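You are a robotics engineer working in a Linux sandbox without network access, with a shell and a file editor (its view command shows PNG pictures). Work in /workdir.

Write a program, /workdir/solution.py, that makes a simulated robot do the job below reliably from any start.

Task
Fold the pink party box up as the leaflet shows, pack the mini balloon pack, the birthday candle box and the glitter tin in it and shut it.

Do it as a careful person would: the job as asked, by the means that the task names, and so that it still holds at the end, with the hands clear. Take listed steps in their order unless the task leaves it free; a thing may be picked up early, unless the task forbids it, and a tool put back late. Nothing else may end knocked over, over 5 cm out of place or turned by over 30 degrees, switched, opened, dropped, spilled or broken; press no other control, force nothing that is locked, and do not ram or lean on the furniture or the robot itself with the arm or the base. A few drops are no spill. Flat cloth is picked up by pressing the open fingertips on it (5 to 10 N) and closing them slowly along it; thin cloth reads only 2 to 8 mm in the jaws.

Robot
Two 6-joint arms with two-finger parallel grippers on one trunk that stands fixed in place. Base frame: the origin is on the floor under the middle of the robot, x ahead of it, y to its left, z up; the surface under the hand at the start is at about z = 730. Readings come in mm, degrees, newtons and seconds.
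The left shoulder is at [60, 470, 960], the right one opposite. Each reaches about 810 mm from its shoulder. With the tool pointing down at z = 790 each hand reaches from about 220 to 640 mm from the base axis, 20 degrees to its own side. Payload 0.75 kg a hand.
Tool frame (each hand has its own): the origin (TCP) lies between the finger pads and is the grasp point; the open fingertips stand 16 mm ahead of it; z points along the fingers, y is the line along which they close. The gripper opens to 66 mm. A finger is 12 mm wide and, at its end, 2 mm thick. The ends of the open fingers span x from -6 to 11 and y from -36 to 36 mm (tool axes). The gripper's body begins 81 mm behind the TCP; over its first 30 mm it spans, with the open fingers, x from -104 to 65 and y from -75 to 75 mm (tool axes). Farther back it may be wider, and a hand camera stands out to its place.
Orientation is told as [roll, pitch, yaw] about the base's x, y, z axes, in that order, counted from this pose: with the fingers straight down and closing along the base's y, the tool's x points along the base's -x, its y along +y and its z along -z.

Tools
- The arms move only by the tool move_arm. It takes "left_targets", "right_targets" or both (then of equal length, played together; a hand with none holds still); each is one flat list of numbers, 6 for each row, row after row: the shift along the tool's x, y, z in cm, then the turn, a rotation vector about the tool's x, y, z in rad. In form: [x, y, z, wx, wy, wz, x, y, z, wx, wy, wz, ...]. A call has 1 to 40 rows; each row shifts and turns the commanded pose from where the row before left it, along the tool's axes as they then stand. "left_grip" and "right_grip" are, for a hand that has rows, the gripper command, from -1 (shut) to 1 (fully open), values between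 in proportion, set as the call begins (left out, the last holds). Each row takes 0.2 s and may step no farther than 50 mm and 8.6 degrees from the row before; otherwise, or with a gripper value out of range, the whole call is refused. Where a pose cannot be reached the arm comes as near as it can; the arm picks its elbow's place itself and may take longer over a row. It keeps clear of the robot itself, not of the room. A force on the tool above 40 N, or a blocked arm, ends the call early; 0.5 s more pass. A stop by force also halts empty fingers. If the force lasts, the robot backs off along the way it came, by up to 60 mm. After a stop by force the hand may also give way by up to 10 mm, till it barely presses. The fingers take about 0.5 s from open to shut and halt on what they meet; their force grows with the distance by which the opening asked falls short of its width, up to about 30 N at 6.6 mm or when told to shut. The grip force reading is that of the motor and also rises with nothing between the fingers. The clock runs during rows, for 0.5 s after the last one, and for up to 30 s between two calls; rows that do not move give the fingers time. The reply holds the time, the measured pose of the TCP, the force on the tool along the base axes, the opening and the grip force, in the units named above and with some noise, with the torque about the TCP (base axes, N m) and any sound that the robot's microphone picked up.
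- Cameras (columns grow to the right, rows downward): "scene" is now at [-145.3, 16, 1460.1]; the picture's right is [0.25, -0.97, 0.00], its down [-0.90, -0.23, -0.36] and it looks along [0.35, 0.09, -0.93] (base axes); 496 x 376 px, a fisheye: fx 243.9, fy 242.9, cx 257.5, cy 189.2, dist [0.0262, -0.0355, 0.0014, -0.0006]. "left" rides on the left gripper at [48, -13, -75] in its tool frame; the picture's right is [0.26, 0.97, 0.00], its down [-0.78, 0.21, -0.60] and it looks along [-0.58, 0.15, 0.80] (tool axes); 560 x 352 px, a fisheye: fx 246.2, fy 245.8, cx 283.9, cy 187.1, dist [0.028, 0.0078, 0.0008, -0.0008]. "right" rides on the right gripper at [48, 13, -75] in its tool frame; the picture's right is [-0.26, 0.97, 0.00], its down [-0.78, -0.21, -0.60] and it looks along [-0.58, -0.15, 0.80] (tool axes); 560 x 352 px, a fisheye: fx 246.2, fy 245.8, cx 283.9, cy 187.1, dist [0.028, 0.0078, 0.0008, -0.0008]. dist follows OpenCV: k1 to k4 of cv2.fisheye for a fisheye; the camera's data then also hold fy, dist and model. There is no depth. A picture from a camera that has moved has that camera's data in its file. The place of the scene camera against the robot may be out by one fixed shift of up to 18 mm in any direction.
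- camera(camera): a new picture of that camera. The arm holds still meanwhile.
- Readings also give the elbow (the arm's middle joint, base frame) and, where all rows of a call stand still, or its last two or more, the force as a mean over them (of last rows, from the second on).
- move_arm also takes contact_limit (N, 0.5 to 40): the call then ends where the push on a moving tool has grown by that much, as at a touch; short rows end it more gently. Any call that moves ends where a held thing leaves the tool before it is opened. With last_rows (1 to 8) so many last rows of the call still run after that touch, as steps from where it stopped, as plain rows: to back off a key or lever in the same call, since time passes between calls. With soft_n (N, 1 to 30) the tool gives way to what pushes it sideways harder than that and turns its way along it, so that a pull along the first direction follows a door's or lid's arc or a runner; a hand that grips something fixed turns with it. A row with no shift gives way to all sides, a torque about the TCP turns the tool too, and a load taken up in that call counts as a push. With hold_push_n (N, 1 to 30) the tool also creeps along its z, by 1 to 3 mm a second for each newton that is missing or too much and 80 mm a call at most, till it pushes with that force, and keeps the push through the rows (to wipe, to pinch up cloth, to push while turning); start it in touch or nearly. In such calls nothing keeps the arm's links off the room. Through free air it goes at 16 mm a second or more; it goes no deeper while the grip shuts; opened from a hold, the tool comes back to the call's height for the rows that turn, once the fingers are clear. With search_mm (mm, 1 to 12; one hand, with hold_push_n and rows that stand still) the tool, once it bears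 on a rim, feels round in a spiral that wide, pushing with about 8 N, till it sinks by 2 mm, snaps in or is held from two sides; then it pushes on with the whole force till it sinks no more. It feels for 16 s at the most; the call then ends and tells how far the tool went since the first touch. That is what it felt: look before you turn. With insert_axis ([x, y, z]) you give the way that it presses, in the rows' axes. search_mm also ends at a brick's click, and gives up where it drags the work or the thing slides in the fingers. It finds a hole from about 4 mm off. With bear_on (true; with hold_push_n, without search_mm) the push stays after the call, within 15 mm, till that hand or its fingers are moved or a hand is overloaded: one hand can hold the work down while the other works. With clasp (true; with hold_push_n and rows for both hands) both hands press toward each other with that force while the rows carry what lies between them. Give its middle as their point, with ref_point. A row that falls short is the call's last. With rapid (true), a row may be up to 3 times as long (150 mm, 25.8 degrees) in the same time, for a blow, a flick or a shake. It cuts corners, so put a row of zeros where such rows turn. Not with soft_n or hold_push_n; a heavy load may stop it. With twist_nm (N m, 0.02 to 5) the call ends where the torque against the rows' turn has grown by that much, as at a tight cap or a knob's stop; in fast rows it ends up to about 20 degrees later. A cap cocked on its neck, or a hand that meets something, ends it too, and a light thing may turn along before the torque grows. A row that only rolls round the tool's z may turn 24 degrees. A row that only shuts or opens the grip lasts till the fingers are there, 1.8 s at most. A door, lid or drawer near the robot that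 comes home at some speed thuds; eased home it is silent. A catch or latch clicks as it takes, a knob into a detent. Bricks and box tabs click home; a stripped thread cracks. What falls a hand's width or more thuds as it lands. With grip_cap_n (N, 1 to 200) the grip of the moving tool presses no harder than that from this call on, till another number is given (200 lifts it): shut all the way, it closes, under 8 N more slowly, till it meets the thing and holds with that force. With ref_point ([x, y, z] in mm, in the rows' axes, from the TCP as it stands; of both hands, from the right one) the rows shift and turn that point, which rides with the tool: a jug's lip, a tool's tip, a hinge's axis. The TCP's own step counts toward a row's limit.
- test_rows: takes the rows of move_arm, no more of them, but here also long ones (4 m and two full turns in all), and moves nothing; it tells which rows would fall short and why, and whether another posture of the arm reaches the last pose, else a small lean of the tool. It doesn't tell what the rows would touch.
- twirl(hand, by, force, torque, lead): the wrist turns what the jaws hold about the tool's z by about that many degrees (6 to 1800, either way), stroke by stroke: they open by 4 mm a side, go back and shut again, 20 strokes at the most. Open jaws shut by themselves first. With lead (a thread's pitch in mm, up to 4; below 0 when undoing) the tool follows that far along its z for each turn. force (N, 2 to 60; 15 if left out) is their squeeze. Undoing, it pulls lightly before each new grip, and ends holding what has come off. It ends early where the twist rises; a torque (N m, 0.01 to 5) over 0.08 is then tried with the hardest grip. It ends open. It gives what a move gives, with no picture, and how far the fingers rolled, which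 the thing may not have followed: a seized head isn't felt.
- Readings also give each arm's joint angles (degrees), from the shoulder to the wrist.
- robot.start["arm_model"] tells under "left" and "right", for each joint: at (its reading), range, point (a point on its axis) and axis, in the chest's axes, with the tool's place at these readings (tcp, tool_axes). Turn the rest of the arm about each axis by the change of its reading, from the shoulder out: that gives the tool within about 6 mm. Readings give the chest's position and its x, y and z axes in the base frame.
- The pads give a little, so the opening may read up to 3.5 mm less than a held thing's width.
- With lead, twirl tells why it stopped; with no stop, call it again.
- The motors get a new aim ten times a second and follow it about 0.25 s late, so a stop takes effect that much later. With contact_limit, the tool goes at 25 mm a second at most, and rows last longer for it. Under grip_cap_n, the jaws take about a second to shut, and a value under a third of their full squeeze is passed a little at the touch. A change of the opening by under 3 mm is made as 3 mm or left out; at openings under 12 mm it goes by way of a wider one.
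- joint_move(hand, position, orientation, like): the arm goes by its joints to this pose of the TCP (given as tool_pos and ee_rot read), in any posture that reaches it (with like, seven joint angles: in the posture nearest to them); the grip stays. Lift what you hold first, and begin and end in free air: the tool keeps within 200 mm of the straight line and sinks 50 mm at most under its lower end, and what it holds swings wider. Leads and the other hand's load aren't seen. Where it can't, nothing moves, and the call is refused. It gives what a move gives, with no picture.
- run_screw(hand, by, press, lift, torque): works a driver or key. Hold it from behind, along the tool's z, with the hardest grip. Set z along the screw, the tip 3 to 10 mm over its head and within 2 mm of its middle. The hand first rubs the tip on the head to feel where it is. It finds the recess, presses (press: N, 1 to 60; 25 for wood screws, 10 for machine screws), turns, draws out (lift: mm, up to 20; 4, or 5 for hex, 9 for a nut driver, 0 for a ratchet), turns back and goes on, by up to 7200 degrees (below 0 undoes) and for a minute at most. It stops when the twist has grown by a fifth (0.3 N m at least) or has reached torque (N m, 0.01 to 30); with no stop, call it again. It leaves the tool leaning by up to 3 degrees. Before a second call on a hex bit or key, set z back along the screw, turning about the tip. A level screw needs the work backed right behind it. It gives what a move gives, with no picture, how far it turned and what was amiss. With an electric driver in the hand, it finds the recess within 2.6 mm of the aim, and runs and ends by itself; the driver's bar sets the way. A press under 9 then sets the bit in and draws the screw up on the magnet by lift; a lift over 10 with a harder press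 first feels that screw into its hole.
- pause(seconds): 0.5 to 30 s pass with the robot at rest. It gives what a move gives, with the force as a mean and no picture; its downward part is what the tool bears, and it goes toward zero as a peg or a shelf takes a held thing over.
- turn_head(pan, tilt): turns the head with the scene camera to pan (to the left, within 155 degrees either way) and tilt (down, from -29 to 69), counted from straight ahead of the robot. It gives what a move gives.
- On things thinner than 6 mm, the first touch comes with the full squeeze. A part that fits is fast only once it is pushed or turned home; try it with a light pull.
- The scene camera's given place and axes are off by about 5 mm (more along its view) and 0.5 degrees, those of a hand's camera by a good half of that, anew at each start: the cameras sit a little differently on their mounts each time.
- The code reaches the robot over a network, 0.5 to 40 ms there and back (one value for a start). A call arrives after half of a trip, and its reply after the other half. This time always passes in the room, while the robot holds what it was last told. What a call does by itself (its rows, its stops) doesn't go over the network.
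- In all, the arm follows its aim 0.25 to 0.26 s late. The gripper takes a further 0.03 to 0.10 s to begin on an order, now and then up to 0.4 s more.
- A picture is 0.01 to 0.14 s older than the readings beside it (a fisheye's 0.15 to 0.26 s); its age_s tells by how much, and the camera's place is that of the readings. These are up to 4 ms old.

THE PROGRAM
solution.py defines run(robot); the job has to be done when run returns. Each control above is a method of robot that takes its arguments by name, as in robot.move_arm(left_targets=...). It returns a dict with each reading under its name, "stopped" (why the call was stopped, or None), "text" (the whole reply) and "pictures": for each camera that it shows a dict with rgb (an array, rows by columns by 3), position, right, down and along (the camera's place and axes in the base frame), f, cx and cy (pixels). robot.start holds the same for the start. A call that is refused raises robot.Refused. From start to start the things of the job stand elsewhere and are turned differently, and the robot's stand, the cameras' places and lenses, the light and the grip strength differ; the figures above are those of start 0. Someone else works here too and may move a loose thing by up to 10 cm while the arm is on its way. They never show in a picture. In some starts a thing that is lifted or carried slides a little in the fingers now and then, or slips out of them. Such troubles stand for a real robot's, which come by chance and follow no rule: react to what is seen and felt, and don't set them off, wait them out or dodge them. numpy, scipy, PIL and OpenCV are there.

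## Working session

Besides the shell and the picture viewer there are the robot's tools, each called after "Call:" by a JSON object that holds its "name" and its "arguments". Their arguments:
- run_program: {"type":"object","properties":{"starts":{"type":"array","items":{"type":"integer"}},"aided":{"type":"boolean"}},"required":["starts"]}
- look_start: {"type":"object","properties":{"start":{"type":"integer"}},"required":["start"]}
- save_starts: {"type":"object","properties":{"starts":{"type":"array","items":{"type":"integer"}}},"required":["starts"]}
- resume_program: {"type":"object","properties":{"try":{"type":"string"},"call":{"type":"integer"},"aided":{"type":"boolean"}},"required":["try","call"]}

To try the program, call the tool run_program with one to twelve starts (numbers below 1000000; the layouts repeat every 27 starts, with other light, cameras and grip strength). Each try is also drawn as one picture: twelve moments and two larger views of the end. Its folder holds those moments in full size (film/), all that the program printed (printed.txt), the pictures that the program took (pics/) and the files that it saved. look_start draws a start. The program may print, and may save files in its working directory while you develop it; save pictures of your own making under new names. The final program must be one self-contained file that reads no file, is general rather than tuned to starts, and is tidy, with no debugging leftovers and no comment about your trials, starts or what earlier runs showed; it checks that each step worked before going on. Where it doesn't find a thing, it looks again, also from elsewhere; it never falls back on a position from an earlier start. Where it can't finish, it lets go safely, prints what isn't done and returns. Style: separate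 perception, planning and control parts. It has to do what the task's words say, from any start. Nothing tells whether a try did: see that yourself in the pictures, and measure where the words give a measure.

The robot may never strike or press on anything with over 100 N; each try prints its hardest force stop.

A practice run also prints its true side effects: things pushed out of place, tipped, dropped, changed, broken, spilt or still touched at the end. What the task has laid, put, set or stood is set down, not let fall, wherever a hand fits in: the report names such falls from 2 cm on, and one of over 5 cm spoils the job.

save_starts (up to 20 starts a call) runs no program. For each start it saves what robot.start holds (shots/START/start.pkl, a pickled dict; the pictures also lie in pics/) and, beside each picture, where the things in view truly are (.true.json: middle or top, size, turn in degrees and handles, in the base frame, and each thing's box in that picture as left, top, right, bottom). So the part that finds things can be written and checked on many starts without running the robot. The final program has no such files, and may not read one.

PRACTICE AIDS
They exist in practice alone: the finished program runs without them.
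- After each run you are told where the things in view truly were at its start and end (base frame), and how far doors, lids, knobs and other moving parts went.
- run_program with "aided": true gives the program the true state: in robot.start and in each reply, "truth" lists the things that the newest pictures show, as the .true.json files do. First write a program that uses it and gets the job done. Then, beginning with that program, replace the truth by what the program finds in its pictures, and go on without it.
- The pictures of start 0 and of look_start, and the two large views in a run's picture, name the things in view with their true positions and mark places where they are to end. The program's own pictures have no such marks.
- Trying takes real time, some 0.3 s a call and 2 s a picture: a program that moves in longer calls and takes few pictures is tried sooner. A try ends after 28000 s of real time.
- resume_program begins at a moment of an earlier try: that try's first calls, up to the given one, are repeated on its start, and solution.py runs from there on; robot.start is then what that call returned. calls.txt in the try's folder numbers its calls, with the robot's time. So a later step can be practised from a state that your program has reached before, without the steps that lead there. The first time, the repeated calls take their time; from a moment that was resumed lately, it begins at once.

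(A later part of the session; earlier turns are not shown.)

```bash
cd /workdir; cat src/steps.py
```

```text
from watch import *

# ---------------------------------------------------------------------------
# The job, step by step
# ---------------------------------------------------------------------------

LANDING = np.array([335.0, 170.0, 18.0])
WORKPLACE = np.array([350.0, 158.0, 0.0])
PACKING_PLACE = np.array([335.0, 112.0, 44.0])
CLOSING_PLACE = np.array([315.0, 105.0, 0.0])
SETTING_TIME = 8.0
TABLE_FRICTION = 0.45
DRAG_PRESS = 12.0
SHUT = 83.0


def side_creases(side):
    return [f"{SIDE_NAME[side]} {part}" for part in ("outer wall", "wall top", "inner wall")]


def ears_of(side):
    return [f"{SIDE_NAME[side]} {end} ear" for end in ("front", "back")]


def closed_side(side):
    return dict(zip(side_creases(side) + ears_of(side), (90, 83, 97, 90, 90)))


class Job(Lookout):

    def __init__(self, robot):
        super().__init__(robot)
        self.first_place = None
        self.spot = np.array([5.0, 0.0, CARD])

    def approach(self, arm, plan, gap, lifted=False):
        """Takes the hand to the pose that `plan` gives for the box, and on if the box then shows elsewhere."""
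        for _ in range(3):
            target = plan(self.box)
            self.swing(arm, target, gap=gap, grip_cap_n=200)
            self.look(arm, lifted=lifted)
            if gap_between(plan(self.box), target)[0] < 14:
                return
        raise Trouble("the box does not stay in its place")

    def pinch(self, arm):
        self.grip(arm, 0, still=3, grip_cap_n=200)
        self.check_hold(arm)

    @staticmethod
    def check_hold(arm, least=0.5):
        if arm.gap < least:
            raise Trouble(f"the {arm.side} hand does not hold the card")

    def check_fold(self, name, least):
        if self.box.angles[name] < least:
            raise Trouble(f"the {name} stands at only {self.box.angles[name]:.0f} degrees")

    @contextmanager
    def carrying(self, arm, set_down):
        """If a step goes wrong while the hand still has its load, that is set down before the trouble is passed on."""
        try:
            yield
        except Trouble:
            if arm.gap > 0.5:
                self.back_out(self.other(arm))
                self.park(self.other(arm))
                set_down()
            raise
        finally:
            arm.carried = NOTHING

    # The front wall and the back wall

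    def drag_blank(self):
        """Slides the blank under both fingertips to where the left hand can work on its front wall."""
        arm, goal = self.left, np.array([np.clip(self.first_place[0] - 35, 364, 415), 220])
        for _ in range(4):
            if (np.abs(self.box.place[:2] - goal) < [14, 16]).all():
                return
            self.approach(arm, lambda box: raised(drag_stance(box), 70), OPENING)
            self.press(arm, drag_stance(self.box), DRAG_PRESS)
            way, start = np.array([*(goal - self.box.place[:2]), 0]), arm.hand
            down = arm.push = arm.push + np.clip(arm.bearing - 16, 0, 7) * Z
            self.move(arm, [arm.goal])
            arm.push = down + DRAG_PRESS * TABLE_FRICTION * unit(way)
            self.move(arm, [pose(way + 4 * unit(way)) @ arm.goal], speed=30)
            self.box = Box(*(self.box.place + (arm.hand - start)[:3, 3] * [1, 1, 0]), self.box.angles)
            arm.push = down
            self.move(arm, [arm.hand])
            self.let_up(arm, [raised(arm.goal, 12), raised(arm.goal, 70)])
            self.look(arm)

    def lever_front_wall(self):
        """The jaws squeeze between the wall's edge and the card inside its crease, and the hand rolls."""
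        arm, name = self.left, "front wall"
        panel, start = PANELS[name], np.radians(self.box.angles[name])
        self.approach(arm, lambda box: raised(lever_stance(box)[0], 45 + panel.length * np.sin(start)), OPENING)
        stance, inset, span = lever_stance(self.box)
        out, axis = self.box.frame[:3, :3] @ panel.out, self.box.frame[:3, :3] @ panel.axis
        inner, fresh = -np.sign(stance[:3, 1] @ out), start < 0.15
        top, still = (55, 2) if fresh else (52, 18)
        self.move(arm, [raised(stance, 30 + panel.length * np.sin(start))])
        self.press(arm, stance, 20)
        arm.rest_on(inner)
        self.move(arm, [pose(out * ((65.3 - span) / 2 + 1)) @ arm.goal], gap=0, grip_cap_n=13, still=6)
        hand, tip = arm.rest_on(inner)

        def at(roll):
            shift = inner * inset * (np.cos(start) - np.cos(start + np.radians(1.15 * roll))) / 2
            return hinge(tip, axis, roll) @ hand @ pose([0, shift, 0])
        if fresh:
            self.move(arm, [at(1.1)], still=1)
        try:
            self.move(arm, [at(r) for r in np.linspace(0, top, 11)[1:]], spin=40, still=still, grip_cap_n=10)
            pinched = self.leave_lever(arm, inner, axis, top)
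        except Trouble:
            roll = int(gap_between(stance, arm.hand)[1])
            if roll > 30:
                self.roll_back(arm, inner, axis, roll - 25, 4)
            raise
        self.move(arm, [raised(stance, 100)], gap=OPENING)
        self.look(arm, expected={name: 76 if pinched else 0.6 * (np.degrees(start) + 1.15 * top) - 8})

    def leave_lever(self, arm, finger, axis, roll):
        """Eases off, rolls back and lets go. Tells whether the jaws had shut on the wall and folded it right over."""
        self.roll_back(arm, finger, axis, 0)
        if arm.gap > 35:
            self.roll_back(arm, finger, axis, 2, 4)
            self.roll_back(arm, finger, axis, roll - 28, 7)
            self.let_up(arm, [raised(arm.hand, 15), raised(arm.hand, 55)])
            return False
        self.roll_back(arm, finger, axis, roll + 6)
        self.let_up(arm, [raised(arm.hand, 1)])
        self.let_go(arm, 40, 80)
        return True

    def roll_back(self, arm, finger, axis, angle, widen=0):
        """The hand rolls back on one fingertip: lifted at a flat angle, that would take the card along."""
        hand, tip = arm.rest_on(finger)
        wider, arm.push = hand @ pose([0, -finger * widen / 2, 0]), -11 * Z
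        grip = dict(gap=arm.gap + widen, grip_cap_n=200) if widen else {}
        self.move(arm, [hinge(tip, axis, -a) @ wider for a in np.linspace(0, angle, 2 + angle // 7)], spin=40, **grip)

    def raise_front_wall(self):
        """Pinches the wall, turns the blank straight and folds the wall far over. Keeps hold of it."""
        arm = self.left
        overhang = max(0, PANELS["front wall"].length * np.cos(np.radians(self.box.angles["front wall"])) - 24)
        self.approach(arm, lambda box: raised(pose(-overhang * box.frame[:3, 0]) @ wall_grip(box, 85), 70), OPENING)
        grip = wall_grip(self.box, 85)
        wide = pose(-overhang * self.box.frame[:3, 0]) @ grip
        self.move(arm, [raised(wide, 40), raised(wide, -1), raised(grip, -1)])
        self.move(arm, [grip], gap=0, grip_cap_n=200, still=3)
        self.check_hold(arm)
        self.tow(arm, (360, 210, 0))
        self.move(arm, [wall_grip(self.box, a) for a in np.linspace(85, 141, 8)[1:]], spin=25)
        self.wait(SETTING_TIME)
        self.move(arm, [wall_grip(self.box, a) for a in np.linspace(141, 85, 8)[1:]], spin=25)
        self.box = self.box.folded({"front wall": 85})

    def hand_over(self):
        """The left hand lifts the front of the blank and the right one takes it by its right flap."""
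        left, right, start, angles = self.left, self.right, self.box.place, self.box.angles

        def lifted(f):
            place = start + (np.array([340, 150, 0]) - start) * np.clip(1.4 * f - 0.4, 0, 1)
            return Box(*place, angles, pitched(255, -30 * min(1, 1.5 * f)))
        self.move(left, [wall_grip(lifted(f), 85) for f in np.linspace(0, 1, 9)[1:]], speed=70, spin=20)
        self.box = lifted(1)
        self.check_hold(left)
        self.approach(right, lambda box: backed(flap_grip(box, RIGHT, 132), 110), 56, lifted=True)
        self.move(right, [flap_grip(self.box, RIGHT, 132)])
        self.pinch(right)

    def lower_by_front_wall(self):
        self.box = Box(345, 175, 0, self.box.angles)
        self.move(self.left, [wall_grip(self.box, 85)], speed=60, spin=20)

    def lower_by_flap(self):
        place, stages = (345, 180, 0), ((150, 0, 0), (100, 19, 0), (40, 8, 17))
        self.move(self.right, [flap_lowered(place, *stage) for stage in stages], speed=70)
        self.box = Box(*place, self.box.angles)

    def lower_by_back_wall(self):
        stages = ((36, LANDING - [18, 0, 0], 62), (38, LANDING - [5, 0, 0], 30), (44, LANDING, 3))
        above, *down = (raised(back_grip(Box(*place, {"back wall": angle})), height) for angle, place, height in stages)
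        self.move(self.left, [above], speed=90)
        self.move(self.left, down, speed=50)
        self.box = Box(*LANDING, self.box.angles)

    def hold_out(self, place, tilt):
        """The right hand carries the blank to that pose; it rolls a little, since the blank droops."""
        hold = flap_grip(Box(*place, tilt=tilt), RIGHT, 132)
        self.box = Box(*place, self.box.angles, tilt)
        self.move(self.right, [hinge(hold[:3, 3], self.box.frame[:3, 0], 4.5) @ hold], spin=25)
        self.check_hold(self.right)

    def crease_flap(self, side):
        """Bends a side flap up at the first crease of the wall's top, which then gives way before the second."""
        arm, grip = self.arm_at(side), flap_grip(self.box, side, 141)
        self.move(arm, [grip])
        self.pinch(arm)
        bent = [hinge(apply(grip, 3 * Z), side * self.box.frame[:3, 0], a) @ grip for a in np.linspace(0, 104, 12)]
        self.move(arm, bent[1:], spin=35, speed=150)
        self.move(arm, bent[-2:4:-1], spin=35)
        self.let_go(arm, 40)
        self.box = self.box.folded({SIDE_NAME[side] + " wall top": 46})

    def crease_left_flap(self):
        self.hold_out((350, 25, 0), pitched(-5, 5, 165))
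        self.approach(self.left, lambda box: backed(flap_grip(box, LEFT, 141), 90), 60, lifted=True)
        self.crease_flap(LEFT)

    def take_back_wall(self):
        """The right hand holds the blank out and the left one takes it by its back wall."""
        left, place, tilt = self.left, (330, 60, 22), pitched(-5, 22, 190)
        self.swing(left, raised(backed(back_grip(Box(*place, tilt=tilt)), 130), 30), gap=56)
        self.hold_out(place, tilt)
        self.approach(left, lambda box: backed(back_grip(box), 90), 56, lifted=True)
        self.move(left, [back_grip(self.box)])
        self.pinch(left)

    def crease_right_flap(self):
        self.grip(self.right, 20)
        self.crease_flap(RIGHT)
        self.park(self.right)
        self.check_hold(self.left)

    def raise_back_wall(self):
        """Sets the blank down by its back wall and folds that far over."""
        arm, folding = self.left, np.array([362.0, 205, 6])

        def at(angle, place):
            return raised(back_grip(Box(*place, {"back wall": angle})), 1)
        self.lower_by_back_wall()
        self.move(arm, [at(a, LANDING + (folding - LANDING) * min(1, (a - 44) / 60))
                        for a in np.linspace(44, 138, 16)[1:]], spin=25)
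        self.wait(SETTING_TIME)
        self.move(arm, [at(a, folding) for a in np.linspace(138, 86, 8)[1:]], spin=25)
        self.move(arm, [at(84, WORKPLACE)], speed=70)
        self.let_go(arm, 40)
        self.box = Box(*WORKPLACE, {"front wall": 80})
        self.look(arm, expected={"back wall": 78, "left wall top": 46, "right wall top": 46})

    def raise_long_walls(self):
        if self.box.angles["back wall"] < 60:
            self.drag_blank()
            for _ in range(5):
                if self.box.angles["front wall"] < 50:
                    self.lever_front_wall()
            self.check_fold("front wall", 45)
            self.raise_front_wall()
            with self.carrying(self.left, self.lower_by_front_wall):
                self.hand_over()
            with self.carrying(self.right, self.lower_by_flap):
                self.let_go(self.left, 40, 110)
                self.box = self.box.folded({"front wall": 82})
                if self.box.angles["left wall top"] < 20:
                    self.crease_left_flap()
                self.take_back_wall()
            with self.carrying(self.left, self.lower_by_back_wall):
                self.crease_right_flap()
            self.raise_back_wall()
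        self.check_fold("front wall", 65)
        self.check_fold("back wall", 65)

    # The ears

    def hold(self, side):
        """That side's hand holds the blank down on the table."""
        arm = self.arm_at(side)
        self.approach(arm, lambda box: backed(hold_down(box, side), 90), 60)
        self.press(arm, hold_down(self.box, side), 20)

    def fold_ear(self, side, end):
        arm, name = self.arm_at(side), f"{SIDE_NAME[side]} {end} ear"
        first = min(self.box.angles[name], 60)

        def start(box):
            return ear_push(box, side, end, first, away=EAR_GAP[end] / 2 - 3)
        self.approach(arm, lambda box: pose(side * 42 * box.frame[:3, 1] + 26 * Z) @ start(box), EAR_GAP[end])
        self.move(arm, [start(self.box)])
        self.move(arm, [ear_push(self.box, side, end, a) for a in np.linspace(first, 143, 16)[1:]], speed=60)
        self.wait(SETTING_TIME)
        path = [ear_push(self.box, side, end, a, away=1) for a in np.linspace(143, 72, 6)[1:]]
        self.move(arm, path + [raised(path[-1], 60)], speed=80)
        self.look(arm, expected={name: 84})
        self.check_fold(name, 60)

    def fold_ears(self):
        for side, ends in ((RIGHT, ("back", "front")), (LEFT, ("front", "back"))):
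            ends = [end for end in ends if self.box.angles[f"{SIDE_NAME[side]} {end} ear"] < 60]
            if ends:
                self.hold(-side)
                for end in ends:
                    self.fold_ear(side, end)
                if side == RIGHT:
                    self.release(self.left)

    # The side walls

    def tow(self, arm, place):
        """Slides the box by the wall that the hand holds."""
        grip = inverse(self.box.frame) @ arm.goal
        self.move(arm, [Box(*on).frame @ grip for on in np.linspace(self.box.place, place, 4)[1:]], speed=70)
        self.box = Box(*place, self.box.angles)

    def shift_box(self, place):
        """The left hand takes the box by its finished left wall and slides it. Keeps hold of it."""
        arm = self.left
        self.approach(arm, lambda box: raised(wall_pinch(box, LEFT), 60), 36)
        self.move(arm, [raised(wall_pinch(self.box, LEFT), 40), wall_pinch(self.box, LEFT)])
        self.pinch(arm)
        self.tow(arm, place)

    def move_box(self, place):
        if (np.abs(self.box.place - place) > [12, 12, 6]).any():
            self.shift_box(place)
            self.let_go(self.left, 30, 60)

    def raise_side(self, side, slide=0.0):
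        """Takes the side flap by its inner wall and draws the outer wall up, while the other hand slides the box."""
        arm, names = self.arm_at(side), side_creases(side)
        first, last = ((0, 88), (84, 28)) if side == LEFT else ((0, 60), (76, 20))
< truncated lines 325-396 >
...  """Rolling the shut jaws inward draws the inner wall down along the outer one, till the tab clicks."""
        arm, box = self.arm_at(side), self.box
        for height in (18, 14, 11, 10, 10, 10):
            self.move(arm, [wall_squeeze(box, side, height, 9.5, -9)], spin=12, still=1, grip_cap_n=20)
            if "click" in self.heard:
                break
            self.move(arm, [wall_squeeze(box, side, height - 7, 9.5, -6)], speed=10, still=1, grip_cap_n=12)
            if "click" in self.heard:
                break
            self.move(arm, [wall_squeeze(box, side, height - 4, 9.5, 5)], spin=15, grip_cap_n=5)
        else:
            raise Trouble(f"the {SIDE_NAME[side]} tab does not lock")
        self.box = box.folded(closed_side(side))
        self.wait(SETTING_TIME / 2)
        self.move(arm, [arm.goal, wall_squeeze(box, side, 26, 9.5, 0)], gap=26, spin=15, speed=25, grip_cap_n=200)

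    def close_side(self, side):
        """Rolls a side wall, unless its tab has been heard to lock already."""
        if "click" not in self.heard:
            (self.close_left_side if side == LEFT else self.close_right_side)()
        self.box, self.heard = self.box.folded(closed_side(side)), ""

    def close_left_side(self):
        """Ends with the left hand holding the finished wall."""
        right = self.right
        if self.box.angles["left outer wall"] < 20:
            if not right.push.any():
                self.hold(RIGHT)
            self.raise_side(LEFT)
            self.release(right)
        else:
            self.approach(self.left, lambda box: flap_watch(box, LEFT), OPENING)
        self.draw_ears(RIGHT)
        self.roll_side(LEFT)
        self.pinch(self.left)
        self.let_up(right, [raised(right.hand, 12), raised(backed(right.hand, 60), 40)], gap=30)
        self.look(right, expected={name: 80 for name in ears_of(RIGHT)})

    def close_right_side(self):
        left, right = self.left, self.right
        if self.box.angles["right outer wall"] < 20:
            if left.gap > 12:
                self.shift_box(WORKPLACE)
            for end in ("back", "front"):
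                if self.box.angles[f"right {end} ear"] < 73:
                    self.fold_ear(RIGHT, end)
            self.tow(left, (318, 185, 0))
            self.raise_side(RIGHT, -80)
            self.let_go(left, 36, 70)
        else:
            self.move_box(CLOSING_PLACE)
            self.approach(right, lambda box: flap_watch(box, RIGHT), OPENING)
        self.hold_ridge(LEFT)
        self.look(right)
        self.roll_side(RIGHT)
        self.let_go(right, 28, 70)
        self.release(left)
        self.park(right)

    # The goods

    def hover_over(self, name, frame):
        """Brings the open jaws close over one of the goods, looking on the way. Returns its frame and the grasp."""
        arm, (_, width, height) = self.right, GOODS[name]

        def seen_again():
            return self.locate(name, [self.view(arm)], apply(frame, height * Z), 120)
        for _ in range(6):
            self.swing(arm, raised(plan_grasp(arm, name, frame, self.box, self.spot)[0], 70), gap=OPENING)
            seen = seen_again()
            if seen is not None:
                frame, (pick, place) = seen, plan_grasp(arm, name, seen, self.box, self.spot)
                if gap_between(raised(pick, 70), arm.goal)[0] > 12 or abs(arm.reach(pick)[5] - arm.aim[5]) > 25:
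                    continue
                self.glide(arm, raised(pick, 22), gap=min(OPENING, width + 22))
                seen = seen_again()
                if seen is not None and gap_between(seen, frame)[0] < 4:
                    return frame, pick, place
            frame = self.find(name) if seen is None else seen
        raise Trouble(f"the {name} does not stay in its place")

    def pick_up(self, name, frame):
        """Shuts the jaws on one of the goods. Returns that hand pose, and the one in the box for setting it down."""
        arm, (frame, pick, place) = self.right, self.hover_over(name, frame)
        self.lower(arm, pick, speed=40)
        self.grip(arm, 0, still=5, grip_cap_n=14)
        self.check_carried(name)
        arm.carried = apply(inverse(pick) @ frame, goods_rim(name))
        return pick, place

    def check_carried(self, name):
        if abs(self.right.gap - GOODS[name][1]) > 8:
            raise Trouble(f"the {name} is not in the hand")

    def lay(self, hand, height):
        """Comes down from that height to a pose, opens the jaws a little and leaves upwards."""
        arm = self.right
        self.glide(arm, raised(hand, height))
        self.lower(arm, raised(hand, 0.5), speed=50)
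        arm.carried = NOTHING
        self.grip(arm, arm.gap + 10, still=2, grip_cap_n=200)
        self.move(arm, [raised(hand, height + 25), raised(hand, height + 60)])

    def put_back(self, pick):
        arm = self.right
        self.move(arm, [raised(arm.hand, max(0, TABLE + 95 - arm.hand[2, 3]))])
        self.swing(arm, raised(pick, 70))
        self.lay(pick, 20)

    def lies_in_box(self, name):
        """Looks into the box for one of the goods. If it is there, the next one is to go on top of it or beside it."""
        arm, height, (x, _, level) = self.right, GOODS[name][2], self.spot
        self.swing(arm, self.box.frame @ goods_grip(pose([x, 0, 120]), 26), gap=OPENING)
        frame = self.locate(name, [self.view(arm)], apply(self.box.frame, self.spot + height * Z), 70, (TABLE + level,))
        if frame is None:
            return False
        along, across, _ = apply(inverse(self.box.frame), frame[:3, 3])
        if abs(along) > 45 or abs(across) > 70:
            return False
        if level == CARD or abs(across - self.spot[1]) < 28:
            self.spot = np.array([x, np.clip(across, -30, 30), level + height])
        else:
            self.spot = np.array([x, -15 * np.sign(across), level])
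        return True

    def pack(self, name):
        arm, level = self.right, self.spot[2]
        self.move_box(PACKING_PLACE)
        self.park(self.left)
        frame = self.find(name)
        if np.linalg.norm(frame[:2, 3] - self.box.place[:2]) < 110 and self.lies_in_box(name):
            return
        pick, place = self.pick_up(name, frame)
        with self.carrying(arm, partial(self.put_back, pick)):
            self.move(arm, [raised(pick, 80)])
            self.approach(arm, lambda box: raised(box.frame @ place, 90 - level), None)
            self.check_carried(name)
            self.lay(self.box.frame @ place, 60 - level)
        if not self.lies_in_box(name):
            raise Trouble(f"the {name} is not in the box")

    # The lid

    def bend_flap(self, name, side, top, slope):
        """Pinches a flap of the lid by its corner and turns it about its crease."""
        arm, first = self.arm_at(side), self.box.angles[name]
        self.approach(arm, lambda box: backed(corner_grip(box, name, side, first, slope), 55), 30)
        box, rest = self.box, 0.59 * top - 8
        self.move(arm, [corner_grip(box, name, side, first, slope)], speed=70)
        self.pinch(arm)
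        self.move(arm, [corner_grip(box, name, side, a, slope) for a in np.linspace(first, top, 9)[1:]], still=5)
        self.move(arm, [corner_grip(box, name, side, a, slope) for a in np.linspace(top, rest, 5)[1:]], spin=40)
        self.let_go(arm, 20, 45)
        self.look(arm, expected={name: rest})
        self.check_fold(name, 18)

    def crimp_flap(self, name, side, top, slope):
        """Folds a bent flap nearly flat on the lid, so that it springs back to a little over square."""
        arm, box = self.arm_at(side), self.box
        start = box.angles[name] - 8
        self.swing(arm, backed(crimp_grip(box, name, side, start, 38, slope), 40), gap=38)
        self.move(arm, [crimp_grip(box, name, side, a, 38, slope) for a in np.linspace(start, 128, 8)], speed=50)
        for angle in (145, top):
            gap = 1.5 + 34 * np.sin(np.radians(angle))
            self.move(arm, [crimp_grip(box, name, side, angle, gap, slope)], gap=gap, still=2, grip_cap_n=15)
        self.wait(SETTING_TIME)
        self.move(arm, [crimp_grip(box, name, side, 135, 40, slope)], gap=40, grip_cap_n=200)
        path = [crimp_grip(box, name, side, a, 40, slope) for a in (115, 95)]
        self.move(arm, path + [backed(path[-1], 50)])
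        self.look(arm, expected={name: 0.63 * (top - 7.6)})
        self.check_fold(name, 70)

    def fold_wing(self, side, bend_slope, crimp_slope):
        name = SIDE_NAME[side] + " lid wing"
        if self.box.angles[name] < 18:
            self.bend_flap(name, side, 75, bend_slope)
        if self.box.angles[name] < 70:
            self.crimp_flap(name, side, 160, crimp_slope)

    def fold_lid_flaps(self):
        self.park(self.right)
        self.move_box(CLOSING_PLACE)
        if self.box.angles["right lid wing"] < 70:
            self.hold_ridge(LEFT, 35)
            if self.box.angles["tuck flap"] < 18:
                self.bend_flap("tuck flap", RIGHT, 88, 16)
            self.fold_wing(RIGHT, 32, 70)
            self.release(self.left)
        self.hold_ridge(RIGHT, 35)
        self.fold_wing(LEFT, 26, 66)

    def tuck_lid(self):
        """One finger pushes the lid down while the other holds the tuck flap in, till that is behind the front wall."""
        arm, span = self.left, np.linalg.norm(np.subtract(*lid_span(self.box, 0, TUCKED)))
        if not self.right.push.any():
            self.move_box(CLOSING_PLACE)
            self.hold_ridge(RIGHT, 35)

        def start(box):
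            return lid_hand(box, box.angles["lid"], box.angles["tuck flap"] - 10, span, -1)
        self.approach(arm, lambda box: raised(start(box), 50), span)
        box, first = self.box, self.box.angles["lid"]
        self.move(arm, [start(box)], speed=60)
        states = [*np.linspace((first, box.angles["tuck flap"] - 10), (6, 80), 5)[1:], (10, 95), (16, 109)]
        states += [(lid, TUCKED) for lid in (24, 34, 44, 50, 57, 63, 70)]
        self.move(arm, [lid_hand(box, max(first, lid), tuck, span, -1) for lid, tuck in states], speed=50)
        for lid, gap in ((77, span + 5), (77, span + 11), (78, span + 19), (79, OPENING)):
            self.move(arm, [lid_hand(box, lid, TUCKED, gap, 1)], gap=gap)

    def shut_lid(self):
        arm = self.left
        if self.box.angles["lid"] < 70:
            self.tuck_lid()
        else:
            self.approach(arm, lambda box: raised(lid_hand(box, 77, TUCKED, OPENING, 1), 40), OPENING)
        self.move(arm, [lid_hand(self.box, a, TUCKED, OPENING, 1) for a in (83, 90)], speed=30)
        arm.push = -11 * Z
        self.grip(arm, OPENING)
        self.wait(SETTING_TIME)
        self.let_up(arm, [raised(arm.goal, 15), raised(arm.goal, 80)], speed=40)
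        if self.right.push.any():
            self.release(self.right)
        self.box = self.box.folded({"lid": 90, "tuck flap": 89})
        self.check_shut()

    def check_shut(self):
        self.swing(self.left, survey_pose(self.left, self.box, SIDE_VIEW))
        self.look(self.left, self.right, expected={"lid": 90})
        self.check_fold("lid", SHUT)

    def overhang(self):
        """How far the box juts over the table's near edge."""
        self.park(self.left)
        corners = apply(self.box.frame, [[-53, -85, 0], [-53, 85, 0]])
        return table_edge(self.view(), self.box.place[1] + 150) - corners[:, 0].min()

    def slide_inwards(self):
        """Pushes the shut box farther onto the table if it juts over the edge."""
        if self.box.angles["lid"] < SHUT:
            self.shut_lid()
        arm, overhang = self.left, self.overhang()
        if overhang < 0:
            return
        self.approach(arm, lambda box: raised(front_push(box, -14), 60), OPENING)
        box, way = self.box, min(overhang + 20, 70)
        self.move(arm, [front_push(box, -14)], speed=70)
        self.move(arm, [raised(front_push(box, way), 3)], speed=35)
        self.box = Box(*(box.place + way * box.frame[:3, 0]), box.angles)
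        self.move(arm, [raised(front_push(self.box, -14), height) for height in (5, 70)], speed=70)
        self.check_shut()
        if self.overhang() > 0:
            raise Trouble("the box still juts over the table's edge")

    # The whole

    def get_ready(self):
        self.calibrate()
        self.first_place = self.box.place

    def clear_hands(self):
        """Opens both hands and takes them out of the way, first the one that has more room."""
        arms = sorted((self.left, self.right), key=lambda arm: -way_out(arm, self.other(arm), self.box)[0])
        for action in (self.back_out, self.park):
            for arm in arms:
                try:
                    action(arm)
                except Trouble as trouble:
                    print(f"The {arm.side} hand is hindered: {trouble}")

    def back_out(self, arm):
        out = way_out(arm, self.other(arm), self.box)[1]
        arm.aim, arm.trim[:] = arm.joints.copy(), 0
        self.let_up(arm, [blend(arm.hand, out, 0.06)])
        self.move(arm, [arm.goal, arm.goal, out], gap=arm.gap + 16, grip_cap_n=200)

    def stages(self):
        """What each stage is called, what does it and which creases it works on."""
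        walls = ["back wall", "front wall", "left wall top", "right outer wall"]
        return [("finding the blank", self.get_ready, []),
                ("raising the front and back walls", self.raise_long_walls, walls),
                ("folding in the ears", self.fold_ears, ears_of(LEFT) + ears_of(RIGHT)),
                ("rolling the left wall", partial(self.close_side, LEFT), side_creases(LEFT) + ears_of(RIGHT)),
                ("rolling the right wall", partial(self.close_side, RIGHT), side_creases(RIGHT) + ears_of(RIGHT)),
                *((f"packing the {name}", partial(self.pack, name), []) for name in GOODS),
                ("folding the lid's flaps", self.fold_lid_flaps, ["tuck flap", "left lid wing", "right lid wing"]),
                ("shutting the lid", self.shut_lid, ["lid", "tuck flap"]),
                ("sliding the box in from the table's edge", self.slide_inwards, ["lid", "tuck flap"])]

    def attempt(self, what, stage, creases, tries=4):
        for again in range(tries):
            try:
                if again:
                    self.survey(creases)
                stage()
                return True
            except (Trouble, self.robot.Refused, ValueError, cv2.error) as trouble:
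                print(f"Trouble in {what}: {trouble}")
                self.clear_hands()
        return False

    def run(self):
        stages = self.stages()
        while stages and self.attempt(*stages[0]):
            stages.pop(0)
        if stages:
            print("Not done: " + ", ".join(stage[0] for stage in stages) + ".")
        else:
            self.clear_hands()
            print("The box is folded, packed and shut.")


def run(robot):
    Job(robot).run()
```

```bash
cd /workdir; cat src/control.py; cat src/watch.py
```

```text
from plan import *

# ---------------------------------------------------------------------------
# Control. A hand's pose is that of the point between the ends of its fingers.
# ---------------------------------------------------------------------------

TIP = pose([2.5, 0, 16])
OPENING = 66.0
SAG = np.array([0.15, 0.152, 0.135, 0.85, 0.85, 0.85])
DEAD_BAND = np.array([0.27, 0.0, 0.48, 0.18, 0.16, 0.38])
DEAD_BAND_BY_LOAD = np.array([0.0, 0.093, 0.0, 0.0, 0.0, 0.0])
PUSH_GAIN = 1.3
ROW_TIME = 0.2
ROW_LIMIT = (48.0, 8.4)
JOINT_STEP = 10.0
NOTHING = np.empty((0, 3))


def camera_mount(side):
    m = 1 if side == "left" else -1
    axes = np.array([[0.2560 * m, 0.9667, 0], [-0.7757, 0.2054 * m, -0.5968], [-0.5769, 0.1528 * m, 0.8024]])
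    return pose([48, -13 * m, -75], Rotation.from_matrix(axes.T).as_matrix())


class Head:
    """Carries the scene camera. Its errors are a shift and a turn."""

    doubt = np.array([12.0] * 3 + [0.6] * 3)
    closeness = 0.3

    def __init__(self):
        self.errors = np.zeros(6)

    def camera_at(self, told, errors=None):
        e = self.errors if errors is None else errors
        return told @ pose(e[:3], from_rotvec(e[3:]))


class Arm:
    """One arm: its calibration, its state and the rows that drive it."""

    doubt = np.array([0.7, 0.7, 0.7, 2.0, 2.0, 3.0, 6.0, 6.0, 4.0, 3.0, 3.0, 3.0, 0.35, 0.35, 0.35])
    closeness = 1.0

    def __init__(self, start, side):
        self.side = side
        self.chain = Chain(start, side)
        self.mount = camera_mount(side)
        self.errors = np.zeros(15)
        self.joints = self.chain.home.copy()
        self.carried = NOTHING
        self.read(start)
        self.resync()

    def hand_at(self, q, errors=None):
        """True hand pose for joint readings. Errors: joint zeros, shoulder shift, camera shift and turn."""
        e = self.errors if errors is None else errors
        return pose(e[6:9]) @ self.chain.forward(q + e[:6]) @ TIP

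    def camera_at(self, q, errors=None):
        e = self.errors if errors is None else errors
        mount = pose(e[9:12], from_rotvec(e[12:15])) @ pose(rotation=self.mount[:3, :3])
        return self.hand_at(q, e) @ inverse(TIP) @ pose(self.mount[:3, 3]) @ mount

    def joints_for(self, hand, seed=None):
        """Joint readings for a hand pose, next to the seed if one is given; None if out of reach."""
        tool = pose(-self.errors[6:9]) @ hand @ inverse(TIP)
        q = self.chain.posture(tool) if seed is None else self.chain.solve(tool, seed + self.errors[:6])
        if q is None or not self.chain.within(q - self.errors[:6]):
            return None
        return q - self.errors[:6]

    def reach(self, hand, seed=None):
        """Joint readings for a hand pose that the arm has to reach."""
        q = self.joints_for(hand, seed)
        if q is None:
            raise Trouble(f"the {self.side} arm does not reach {np.round(hand[:3, 3])}")
        return q

    @property
    def hand(self):
        return self.hand_at(self.joints)

    @property
    def goal(self):
        return self.hand_at(self.aim)

    def read(self, reply):
        s = self.side
        self.reading = pose(reply[s + "_tool_pos"], from_rpy(reply[s + "_ee_rot"]))
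        rough = np.array(reply[s + "_joint angles"], float)[JOINTS]
        fine = self.chain.solve(self.reading, rough)
        self.joints = rough if fine is None or np.abs(fine - rough).max() > 1 else fine
        self.gap = reply[s + "_finger_gap"]
        self.bearing = reply[s + "_contact_force"][2]

    def resync(self):
        """The robot has set its command so that the arm stays; how exactly is not known."""
        self.command = self.chain.forward(self.joints - SAG * self.chain.load(self.joints))
        self.command_known = False
        self.aim = self.joints.copy()
        self.lead = np.zeros(6)
        self.trim = np.zeros(6)
        self.push, self.push_point = np.zeros(3), np.zeros(3)

    def rest_on(self, finger):
        """Takes the pose that the hand has got to as its aim, bearing on one fingertip. Returns pose and tip."""
        self.aim, self.trim[:] = self.joints.copy(), 0
        self.push_point = np.array([1.2, finger * self.gap / 2, 0])
        return self.hand, apply(self.hand, self.push_point)

    def command_for(self, q):
        """The commanded pose that takes the joints on to q, given their sag and their friction."""
        self.lead = np.clip(self.lead + (q - self.aim) / 0.15, -1, 1)
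        self.aim = q
        weight, load = self.chain.load(q), self.chain.load(q, -PUSH_GAIN * self.push, apply(TIP, self.push_point))
        if self.push[2] < -4:
            self.lead[1] = np.sign(weight - load)[1]
        band = DEAD_BAND + DEAD_BAND_BY_LOAD * np.abs(weight)
        return self.chain.forward(q + self.trim - SAG * load + band * self.lead)

    def row_to(self, command):
        step = inverse(self.command) @ command
        self.command = command
        return [*(step[:3, 3] / 10), *np.radians(to_rotvec(step[:3, :3]))]


class Body:
    """Both arms, moved by hand poses in the base frame."""

    def __init__(self, robot):
        self.robot = robot
        self.left, self.right = Arm(robot.start, "left"), Arm(robot.start, "right")
        self.heard = ""
        self.box = None

    def take(self, reply):
        self.left.read(reply)
        self.right.read(reply)
        self.heard += str(reply.get("heard", ""))
        return reply

    def call(self, control, **arguments):
        """Runs one of the robot's controls and takes in its readings."""
        try:
            return self.take(control(**arguments))
        except self.robot.Refused as refusal:
            self.left.resync()
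            self.right.resync()
            raise Trouble(str(refusal)) from None

    def wake(self, arm):
        """Makes the commanded pose known; the hand has to be in free air."""
        q = arm.joints
        command = arm.chain.forward(q - SAG * arm.chain.load(q))
        self.call(self.robot.joint_move, hand=arm.side, position=command[:3, 3].tolist(),
                  orientation=to_rpy(command[:3, :3]).tolist())
        arm.resync()
        arm.command, arm.command_known, arm.aim = command, True, q

    def other(self, arm):
        return self.right if arm is self.left else self.left

    def play(self, arm, path, gap=None, still=0, partner=None, **options):
        """Runs through joint positions while the other hand goes to `partner`."""
        paths, other = {arm: list(path)}, self.other(arm)
        if partner is not None:
            shares = np.linspace(0, 1, len(path) + 1)[1:]
            paths[other] = [other.reach(blend(other.goal, partner, share), other.aim) for share in shares]
        rows = {mover: [] for mover in paths}
        for i in range(len(path) + still):
            ends = {mover: (mover.command, mover.command_for(qs[min(i, len(qs) - 1)])) for mover, qs in paths.items()}
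            parts = 1 + int(max((np.array(gap_between(*pair)) / ROW_LIMIT).max() for pair in ends.values()))
            for mover, pair in ends.items():
                rows[mover] += [mover.row_to(blend(*pair, (part + 1) / parts)) for part in range(parts)]
        order = dict(options)
        if gap is not None:
            order[arm.side + "_grip"] = float(np.clip(2 * gap / OPENING - 1, -1, 1))
        for first in range(0, len(rows[arm]), 40):
            for mover in rows:
                order[mover.side + "_targets"] = np.ravel(rows[mover][first:first + 40]).tolist()
            reply = self.call(self.robot.move_arm, **order)
            if not reply["stopped"] and "out of reach" not in reply["text"]:
                continue
            kept = other.aim, other.push
            arm.resync()
            other.resync()
            if len(arm.carried) or "left the tool" not in (reply["stopped"] or ""):
                raise Trouble((reply["stopped"] or f"the {arm.side} arm fell short").split(";")[0])
            if partner is None and kept[1].any():
                other.push = kept[1]
                self.play(other, [kept[0]])
            reached = np.abs(np.array(path) - arm.joints).max(1).argmin()
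            return self.play(arm, path[reached:], gap, still, partner, **options)

    @staticmethod
    def line(arm, *poses, speed=110, spin=30):
        """Joint positions along straight lines through the poses."""
        path, here = [arm.aim], arm.goal
        for target in poses:
            distance, angle = gap_between(here, target)
            rows = max(1, int(np.ceil(max(distance / speed, angle / spin) / ROW_TIME)))
            while True:
                part = [path[-1]]
                for row in range(1, rows + 1):
                    part.append(arm.reach(blend(here, target, row / rows), part[-1]))
                if np.abs(np.diff(part, axis=0)).max() < JOINT_STEP or rows > 60:
                    break
                rows += 1 + rows // 2
            path += part[1:]
            here = target
        return path[1:]

    def move(self, arm, poses, speed=110, spin=30, **options):
        self.play(arm, self.line(arm, *poses, speed=speed, spin=spin), **options)

    def swing(self, arm, target, gap=None, **options):
        """To a pose by the joints, round what stands in the way."""
        if not arm.command_known:
            with suppress(Trouble):
                self.wake(arm)
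        path = [arm.aim]
        for stop in free_way(arm, self.other(arm), self.box, arm.reach(target), max(arm.gap, gap or 0)):
            probe = [arm.chain.forward(q) for q in np.linspace(path[-1], stop, 11)]
            distance, angle = 10 * np.max([gap_between(a, b) for a, b in zip(probe, probe[1:])], axis=0)
            rows = int(np.ceil(max(distance / 35, angle / 6.8, np.abs(stop - path[-1]).max() / 8, 1)))
            path += list(np.linspace(path[-1], stop, rows + 1)[1:])
        arm.trim[:] = 0
        self.play(arm, path[1:], gap=gap, **options)

    def grip(self, arm, gap, still=2, **options):
        self.play(arm, [arm.aim], gap=gap, still=still, **options)

    def glide(self, arm, target, **options):
        """Comes down to a pose exactly: no joint turns back on the last stretch, and the error is taken up."""
        end = arm.reach(target, arm.aim)
        near = arm.reach(raised(target, 9), end)
        step = np.where(near < end, -1, 1) * np.maximum(np.abs(near - end), 0.4)
        self.play(arm, self.line(arm, arm.hand_at(end + 2.5 * step)) + [end + 1.7 * step, end + step], **options)
        arm.trim += np.clip(arm.aim - arm.joints, -1, 1)
        self.play(arm, [end + step / 2, end], **options)

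    def lower(self, arm, target, **options):
        """Comes straight down to a pose, and takes up what the arm stays too high."""
        self.move(arm, [target], **options)
        short = (arm.hand - target)[2, 3]
        if short > 9:
            raise Trouble(f"something is in the way of the {arm.side} hand")
        if short > 2:
            self.move(arm, [raised(target, 1 - min(short, 7))], **options)

    def press(self, arm, contact, force):
        """Comes down on a surface and bears on it."""
        self.glide(arm, contact)
        arm.push, arm.push_point = -min(force, 12) * Z, np.zeros(3)
        self.play(arm, [arm.aim])
        arm.push = -force * Z
        self.move(arm, [raised(contact, (arm.hand - contact)[2, 3])])

    def let_up(self, arm, poses, **options):
        """Stops pushing and moves on."""
        arm.push = np.zeros(3)
        self.move(arm, poses, **options)

    def wait(self, seconds):
        self.call(self.robot.pause, seconds=seconds)

    def arm_at(self, side):
        return self.left if side == LEFT else self.right

    def let_go(self, arm, gap=44, distance=70):
        here = arm.goal
        self.let_up(arm, [here, here, backed(here, distance)], gap=gap, grip_cap_n=200)

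    def release(self, arm):
        """Takes away a hand that bears on something."""
        self.let_up(arm, [backed(arm.hand, 12), backed(arm.hand, 90)])

    def park(self, arm, **options):
        self.swing(arm, hand_pose(PARKING[arm.side], -Z, -X), **options)
from control import *
from sight import *

# ---------------------------------------------------------------------------
# Looking: takes the pictures and keeps track of where things are
# ---------------------------------------------------------------------------

HEAD_POSES = ((10, 54), (30, 62), (-5, 62))
TABLE_MIDDLE = (350, 200, 0)
GOODS_MIDDLE = np.array([410, -120, TABLE + 25])
GOODS_LEVELS = (TABLE + 9, TABLE)


class Lookout(Body):

    def __init__(self, robot):
        super().__init__(robot)
        self.head = Head()
        self.box = Box(*TABLE_MIDDLE)

    def view(self, arm=None):
        """A picture from a hand's camera, or else from the scene camera."""
        name = arm.side if arm else "scene"
        if arm:
            self.wait(0.5)
        picture = self.robot.camera(camera=name)["pictures"][name]
        if arm:
            return View(picture, arm, arm.joints.copy())
        axes = np.array([picture["right"], picture["down"], picture["along"]]).T
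        return View(picture, self.head, pose(picture["position"], Rotation.from_matrix(axes).as_matrix()))

    def look(self, *arms, expected=(), lifted=False):
        """Sees where the box is now. `expected` tells how far the creases that were worked on should be folded."""
        views = [self.view()] + [self.view(arm) for arm in arms]
        self.box = track(views, self.box.folded(dict(expected)), list(expected), lifted)
        if not lifted and not shows(views, self.box):
            raise Trouble("the box is not where it was")

    def find_box(self):
        """Looks all over the table for the box, if need be with the head turned. Returns the picture that shows it."""
        for pan, tilt in HEAD_POSES:
            self.call(self.robot.turn_head, pan=pan, tilt=tilt)
            scene = self.view()
            box = search_table(scene, Box(*TABLE_MIDDLE, self.box.angles), 220, range(-72, 73, 4))
            box = fit_outline([scene], box, doubt_of(box, 10), (30, 20, 12, 8))
            if shows([scene], box):
                self.box = box
                return scene
        raise Trouble("the box is not to be seen")

    def survey(self, creases):
        """Looks from all sides where the box is and how far these creases are folded."""
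        views = [self.view()]
        for arm in (self.left, self.right):
            for stance in (OVERVIEW, SIDE_VIEW):
                self.swing(arm, survey_pose(arm, self.box, stance), gap=OPENING)
                views.append(self.view(arm))
            self.park(arm)
        box = recover(views, self.box, creases)
        if not shows(views, box):
            views[0] = self.find_box()
            box = recover(views, self.box, creases)
        self.box = box

    def calibrate(self):
        """Pictures of the flat blank from many sides tell how far hands and cameras are from where they are read."""
        self.find_box()
        self.park(self.right, gap=OPENING)
        for _ in range(3):
            before, views = self.box.place, []
            for arm in (self.left, self.right):
                for hand in CALIBRATION_POSES[arm.side]:
                    self.swing(arm, hand, gap=OPENING)
                    views.append(self.view(arm))
                self.park(arm)
            views.append(self.find_box())
            if np.abs(self.box.place - before).max() < 5:
                break
        carriers = [self.left, self.right, self.head]
        self.box = fit_outline(views, self.box, doubt_of(self.box, 30), (45, 35, 25, 15, 8, 5, 4, 3), carriers)
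        if sum(blur(view, self.box) > 0.8 for view in views) > 3:
            for carrier in carriers:
                carrier.errors[:] = 0
            raise Trouble("the cameras do not agree on the blank")

    def locate(self, name, views, near, reach, levels=GOODS_LEVELS):
        top = spot_goods(views, name, near, reach)
        return None if top is None else fit_goods(views, name, top, levels)

    def find(self, name):
        """The frame under one of the goods; the right hand looks from several places if the scene camera fails."""
        frame = self.locate(name, [self.view()], GOODS_MIDDLE, 260)
        for hand in SEARCH_POSES:
            if frame is None:
                self.swing(self.right, hand, gap=OPENING)
                frame = self.locate(name, [self.view(), self.view(self.right)], GOODS_MIDDLE, 320)
        if frame is None:
            raise Trouble(f"the {name} is not to be seen")
        return frame
```

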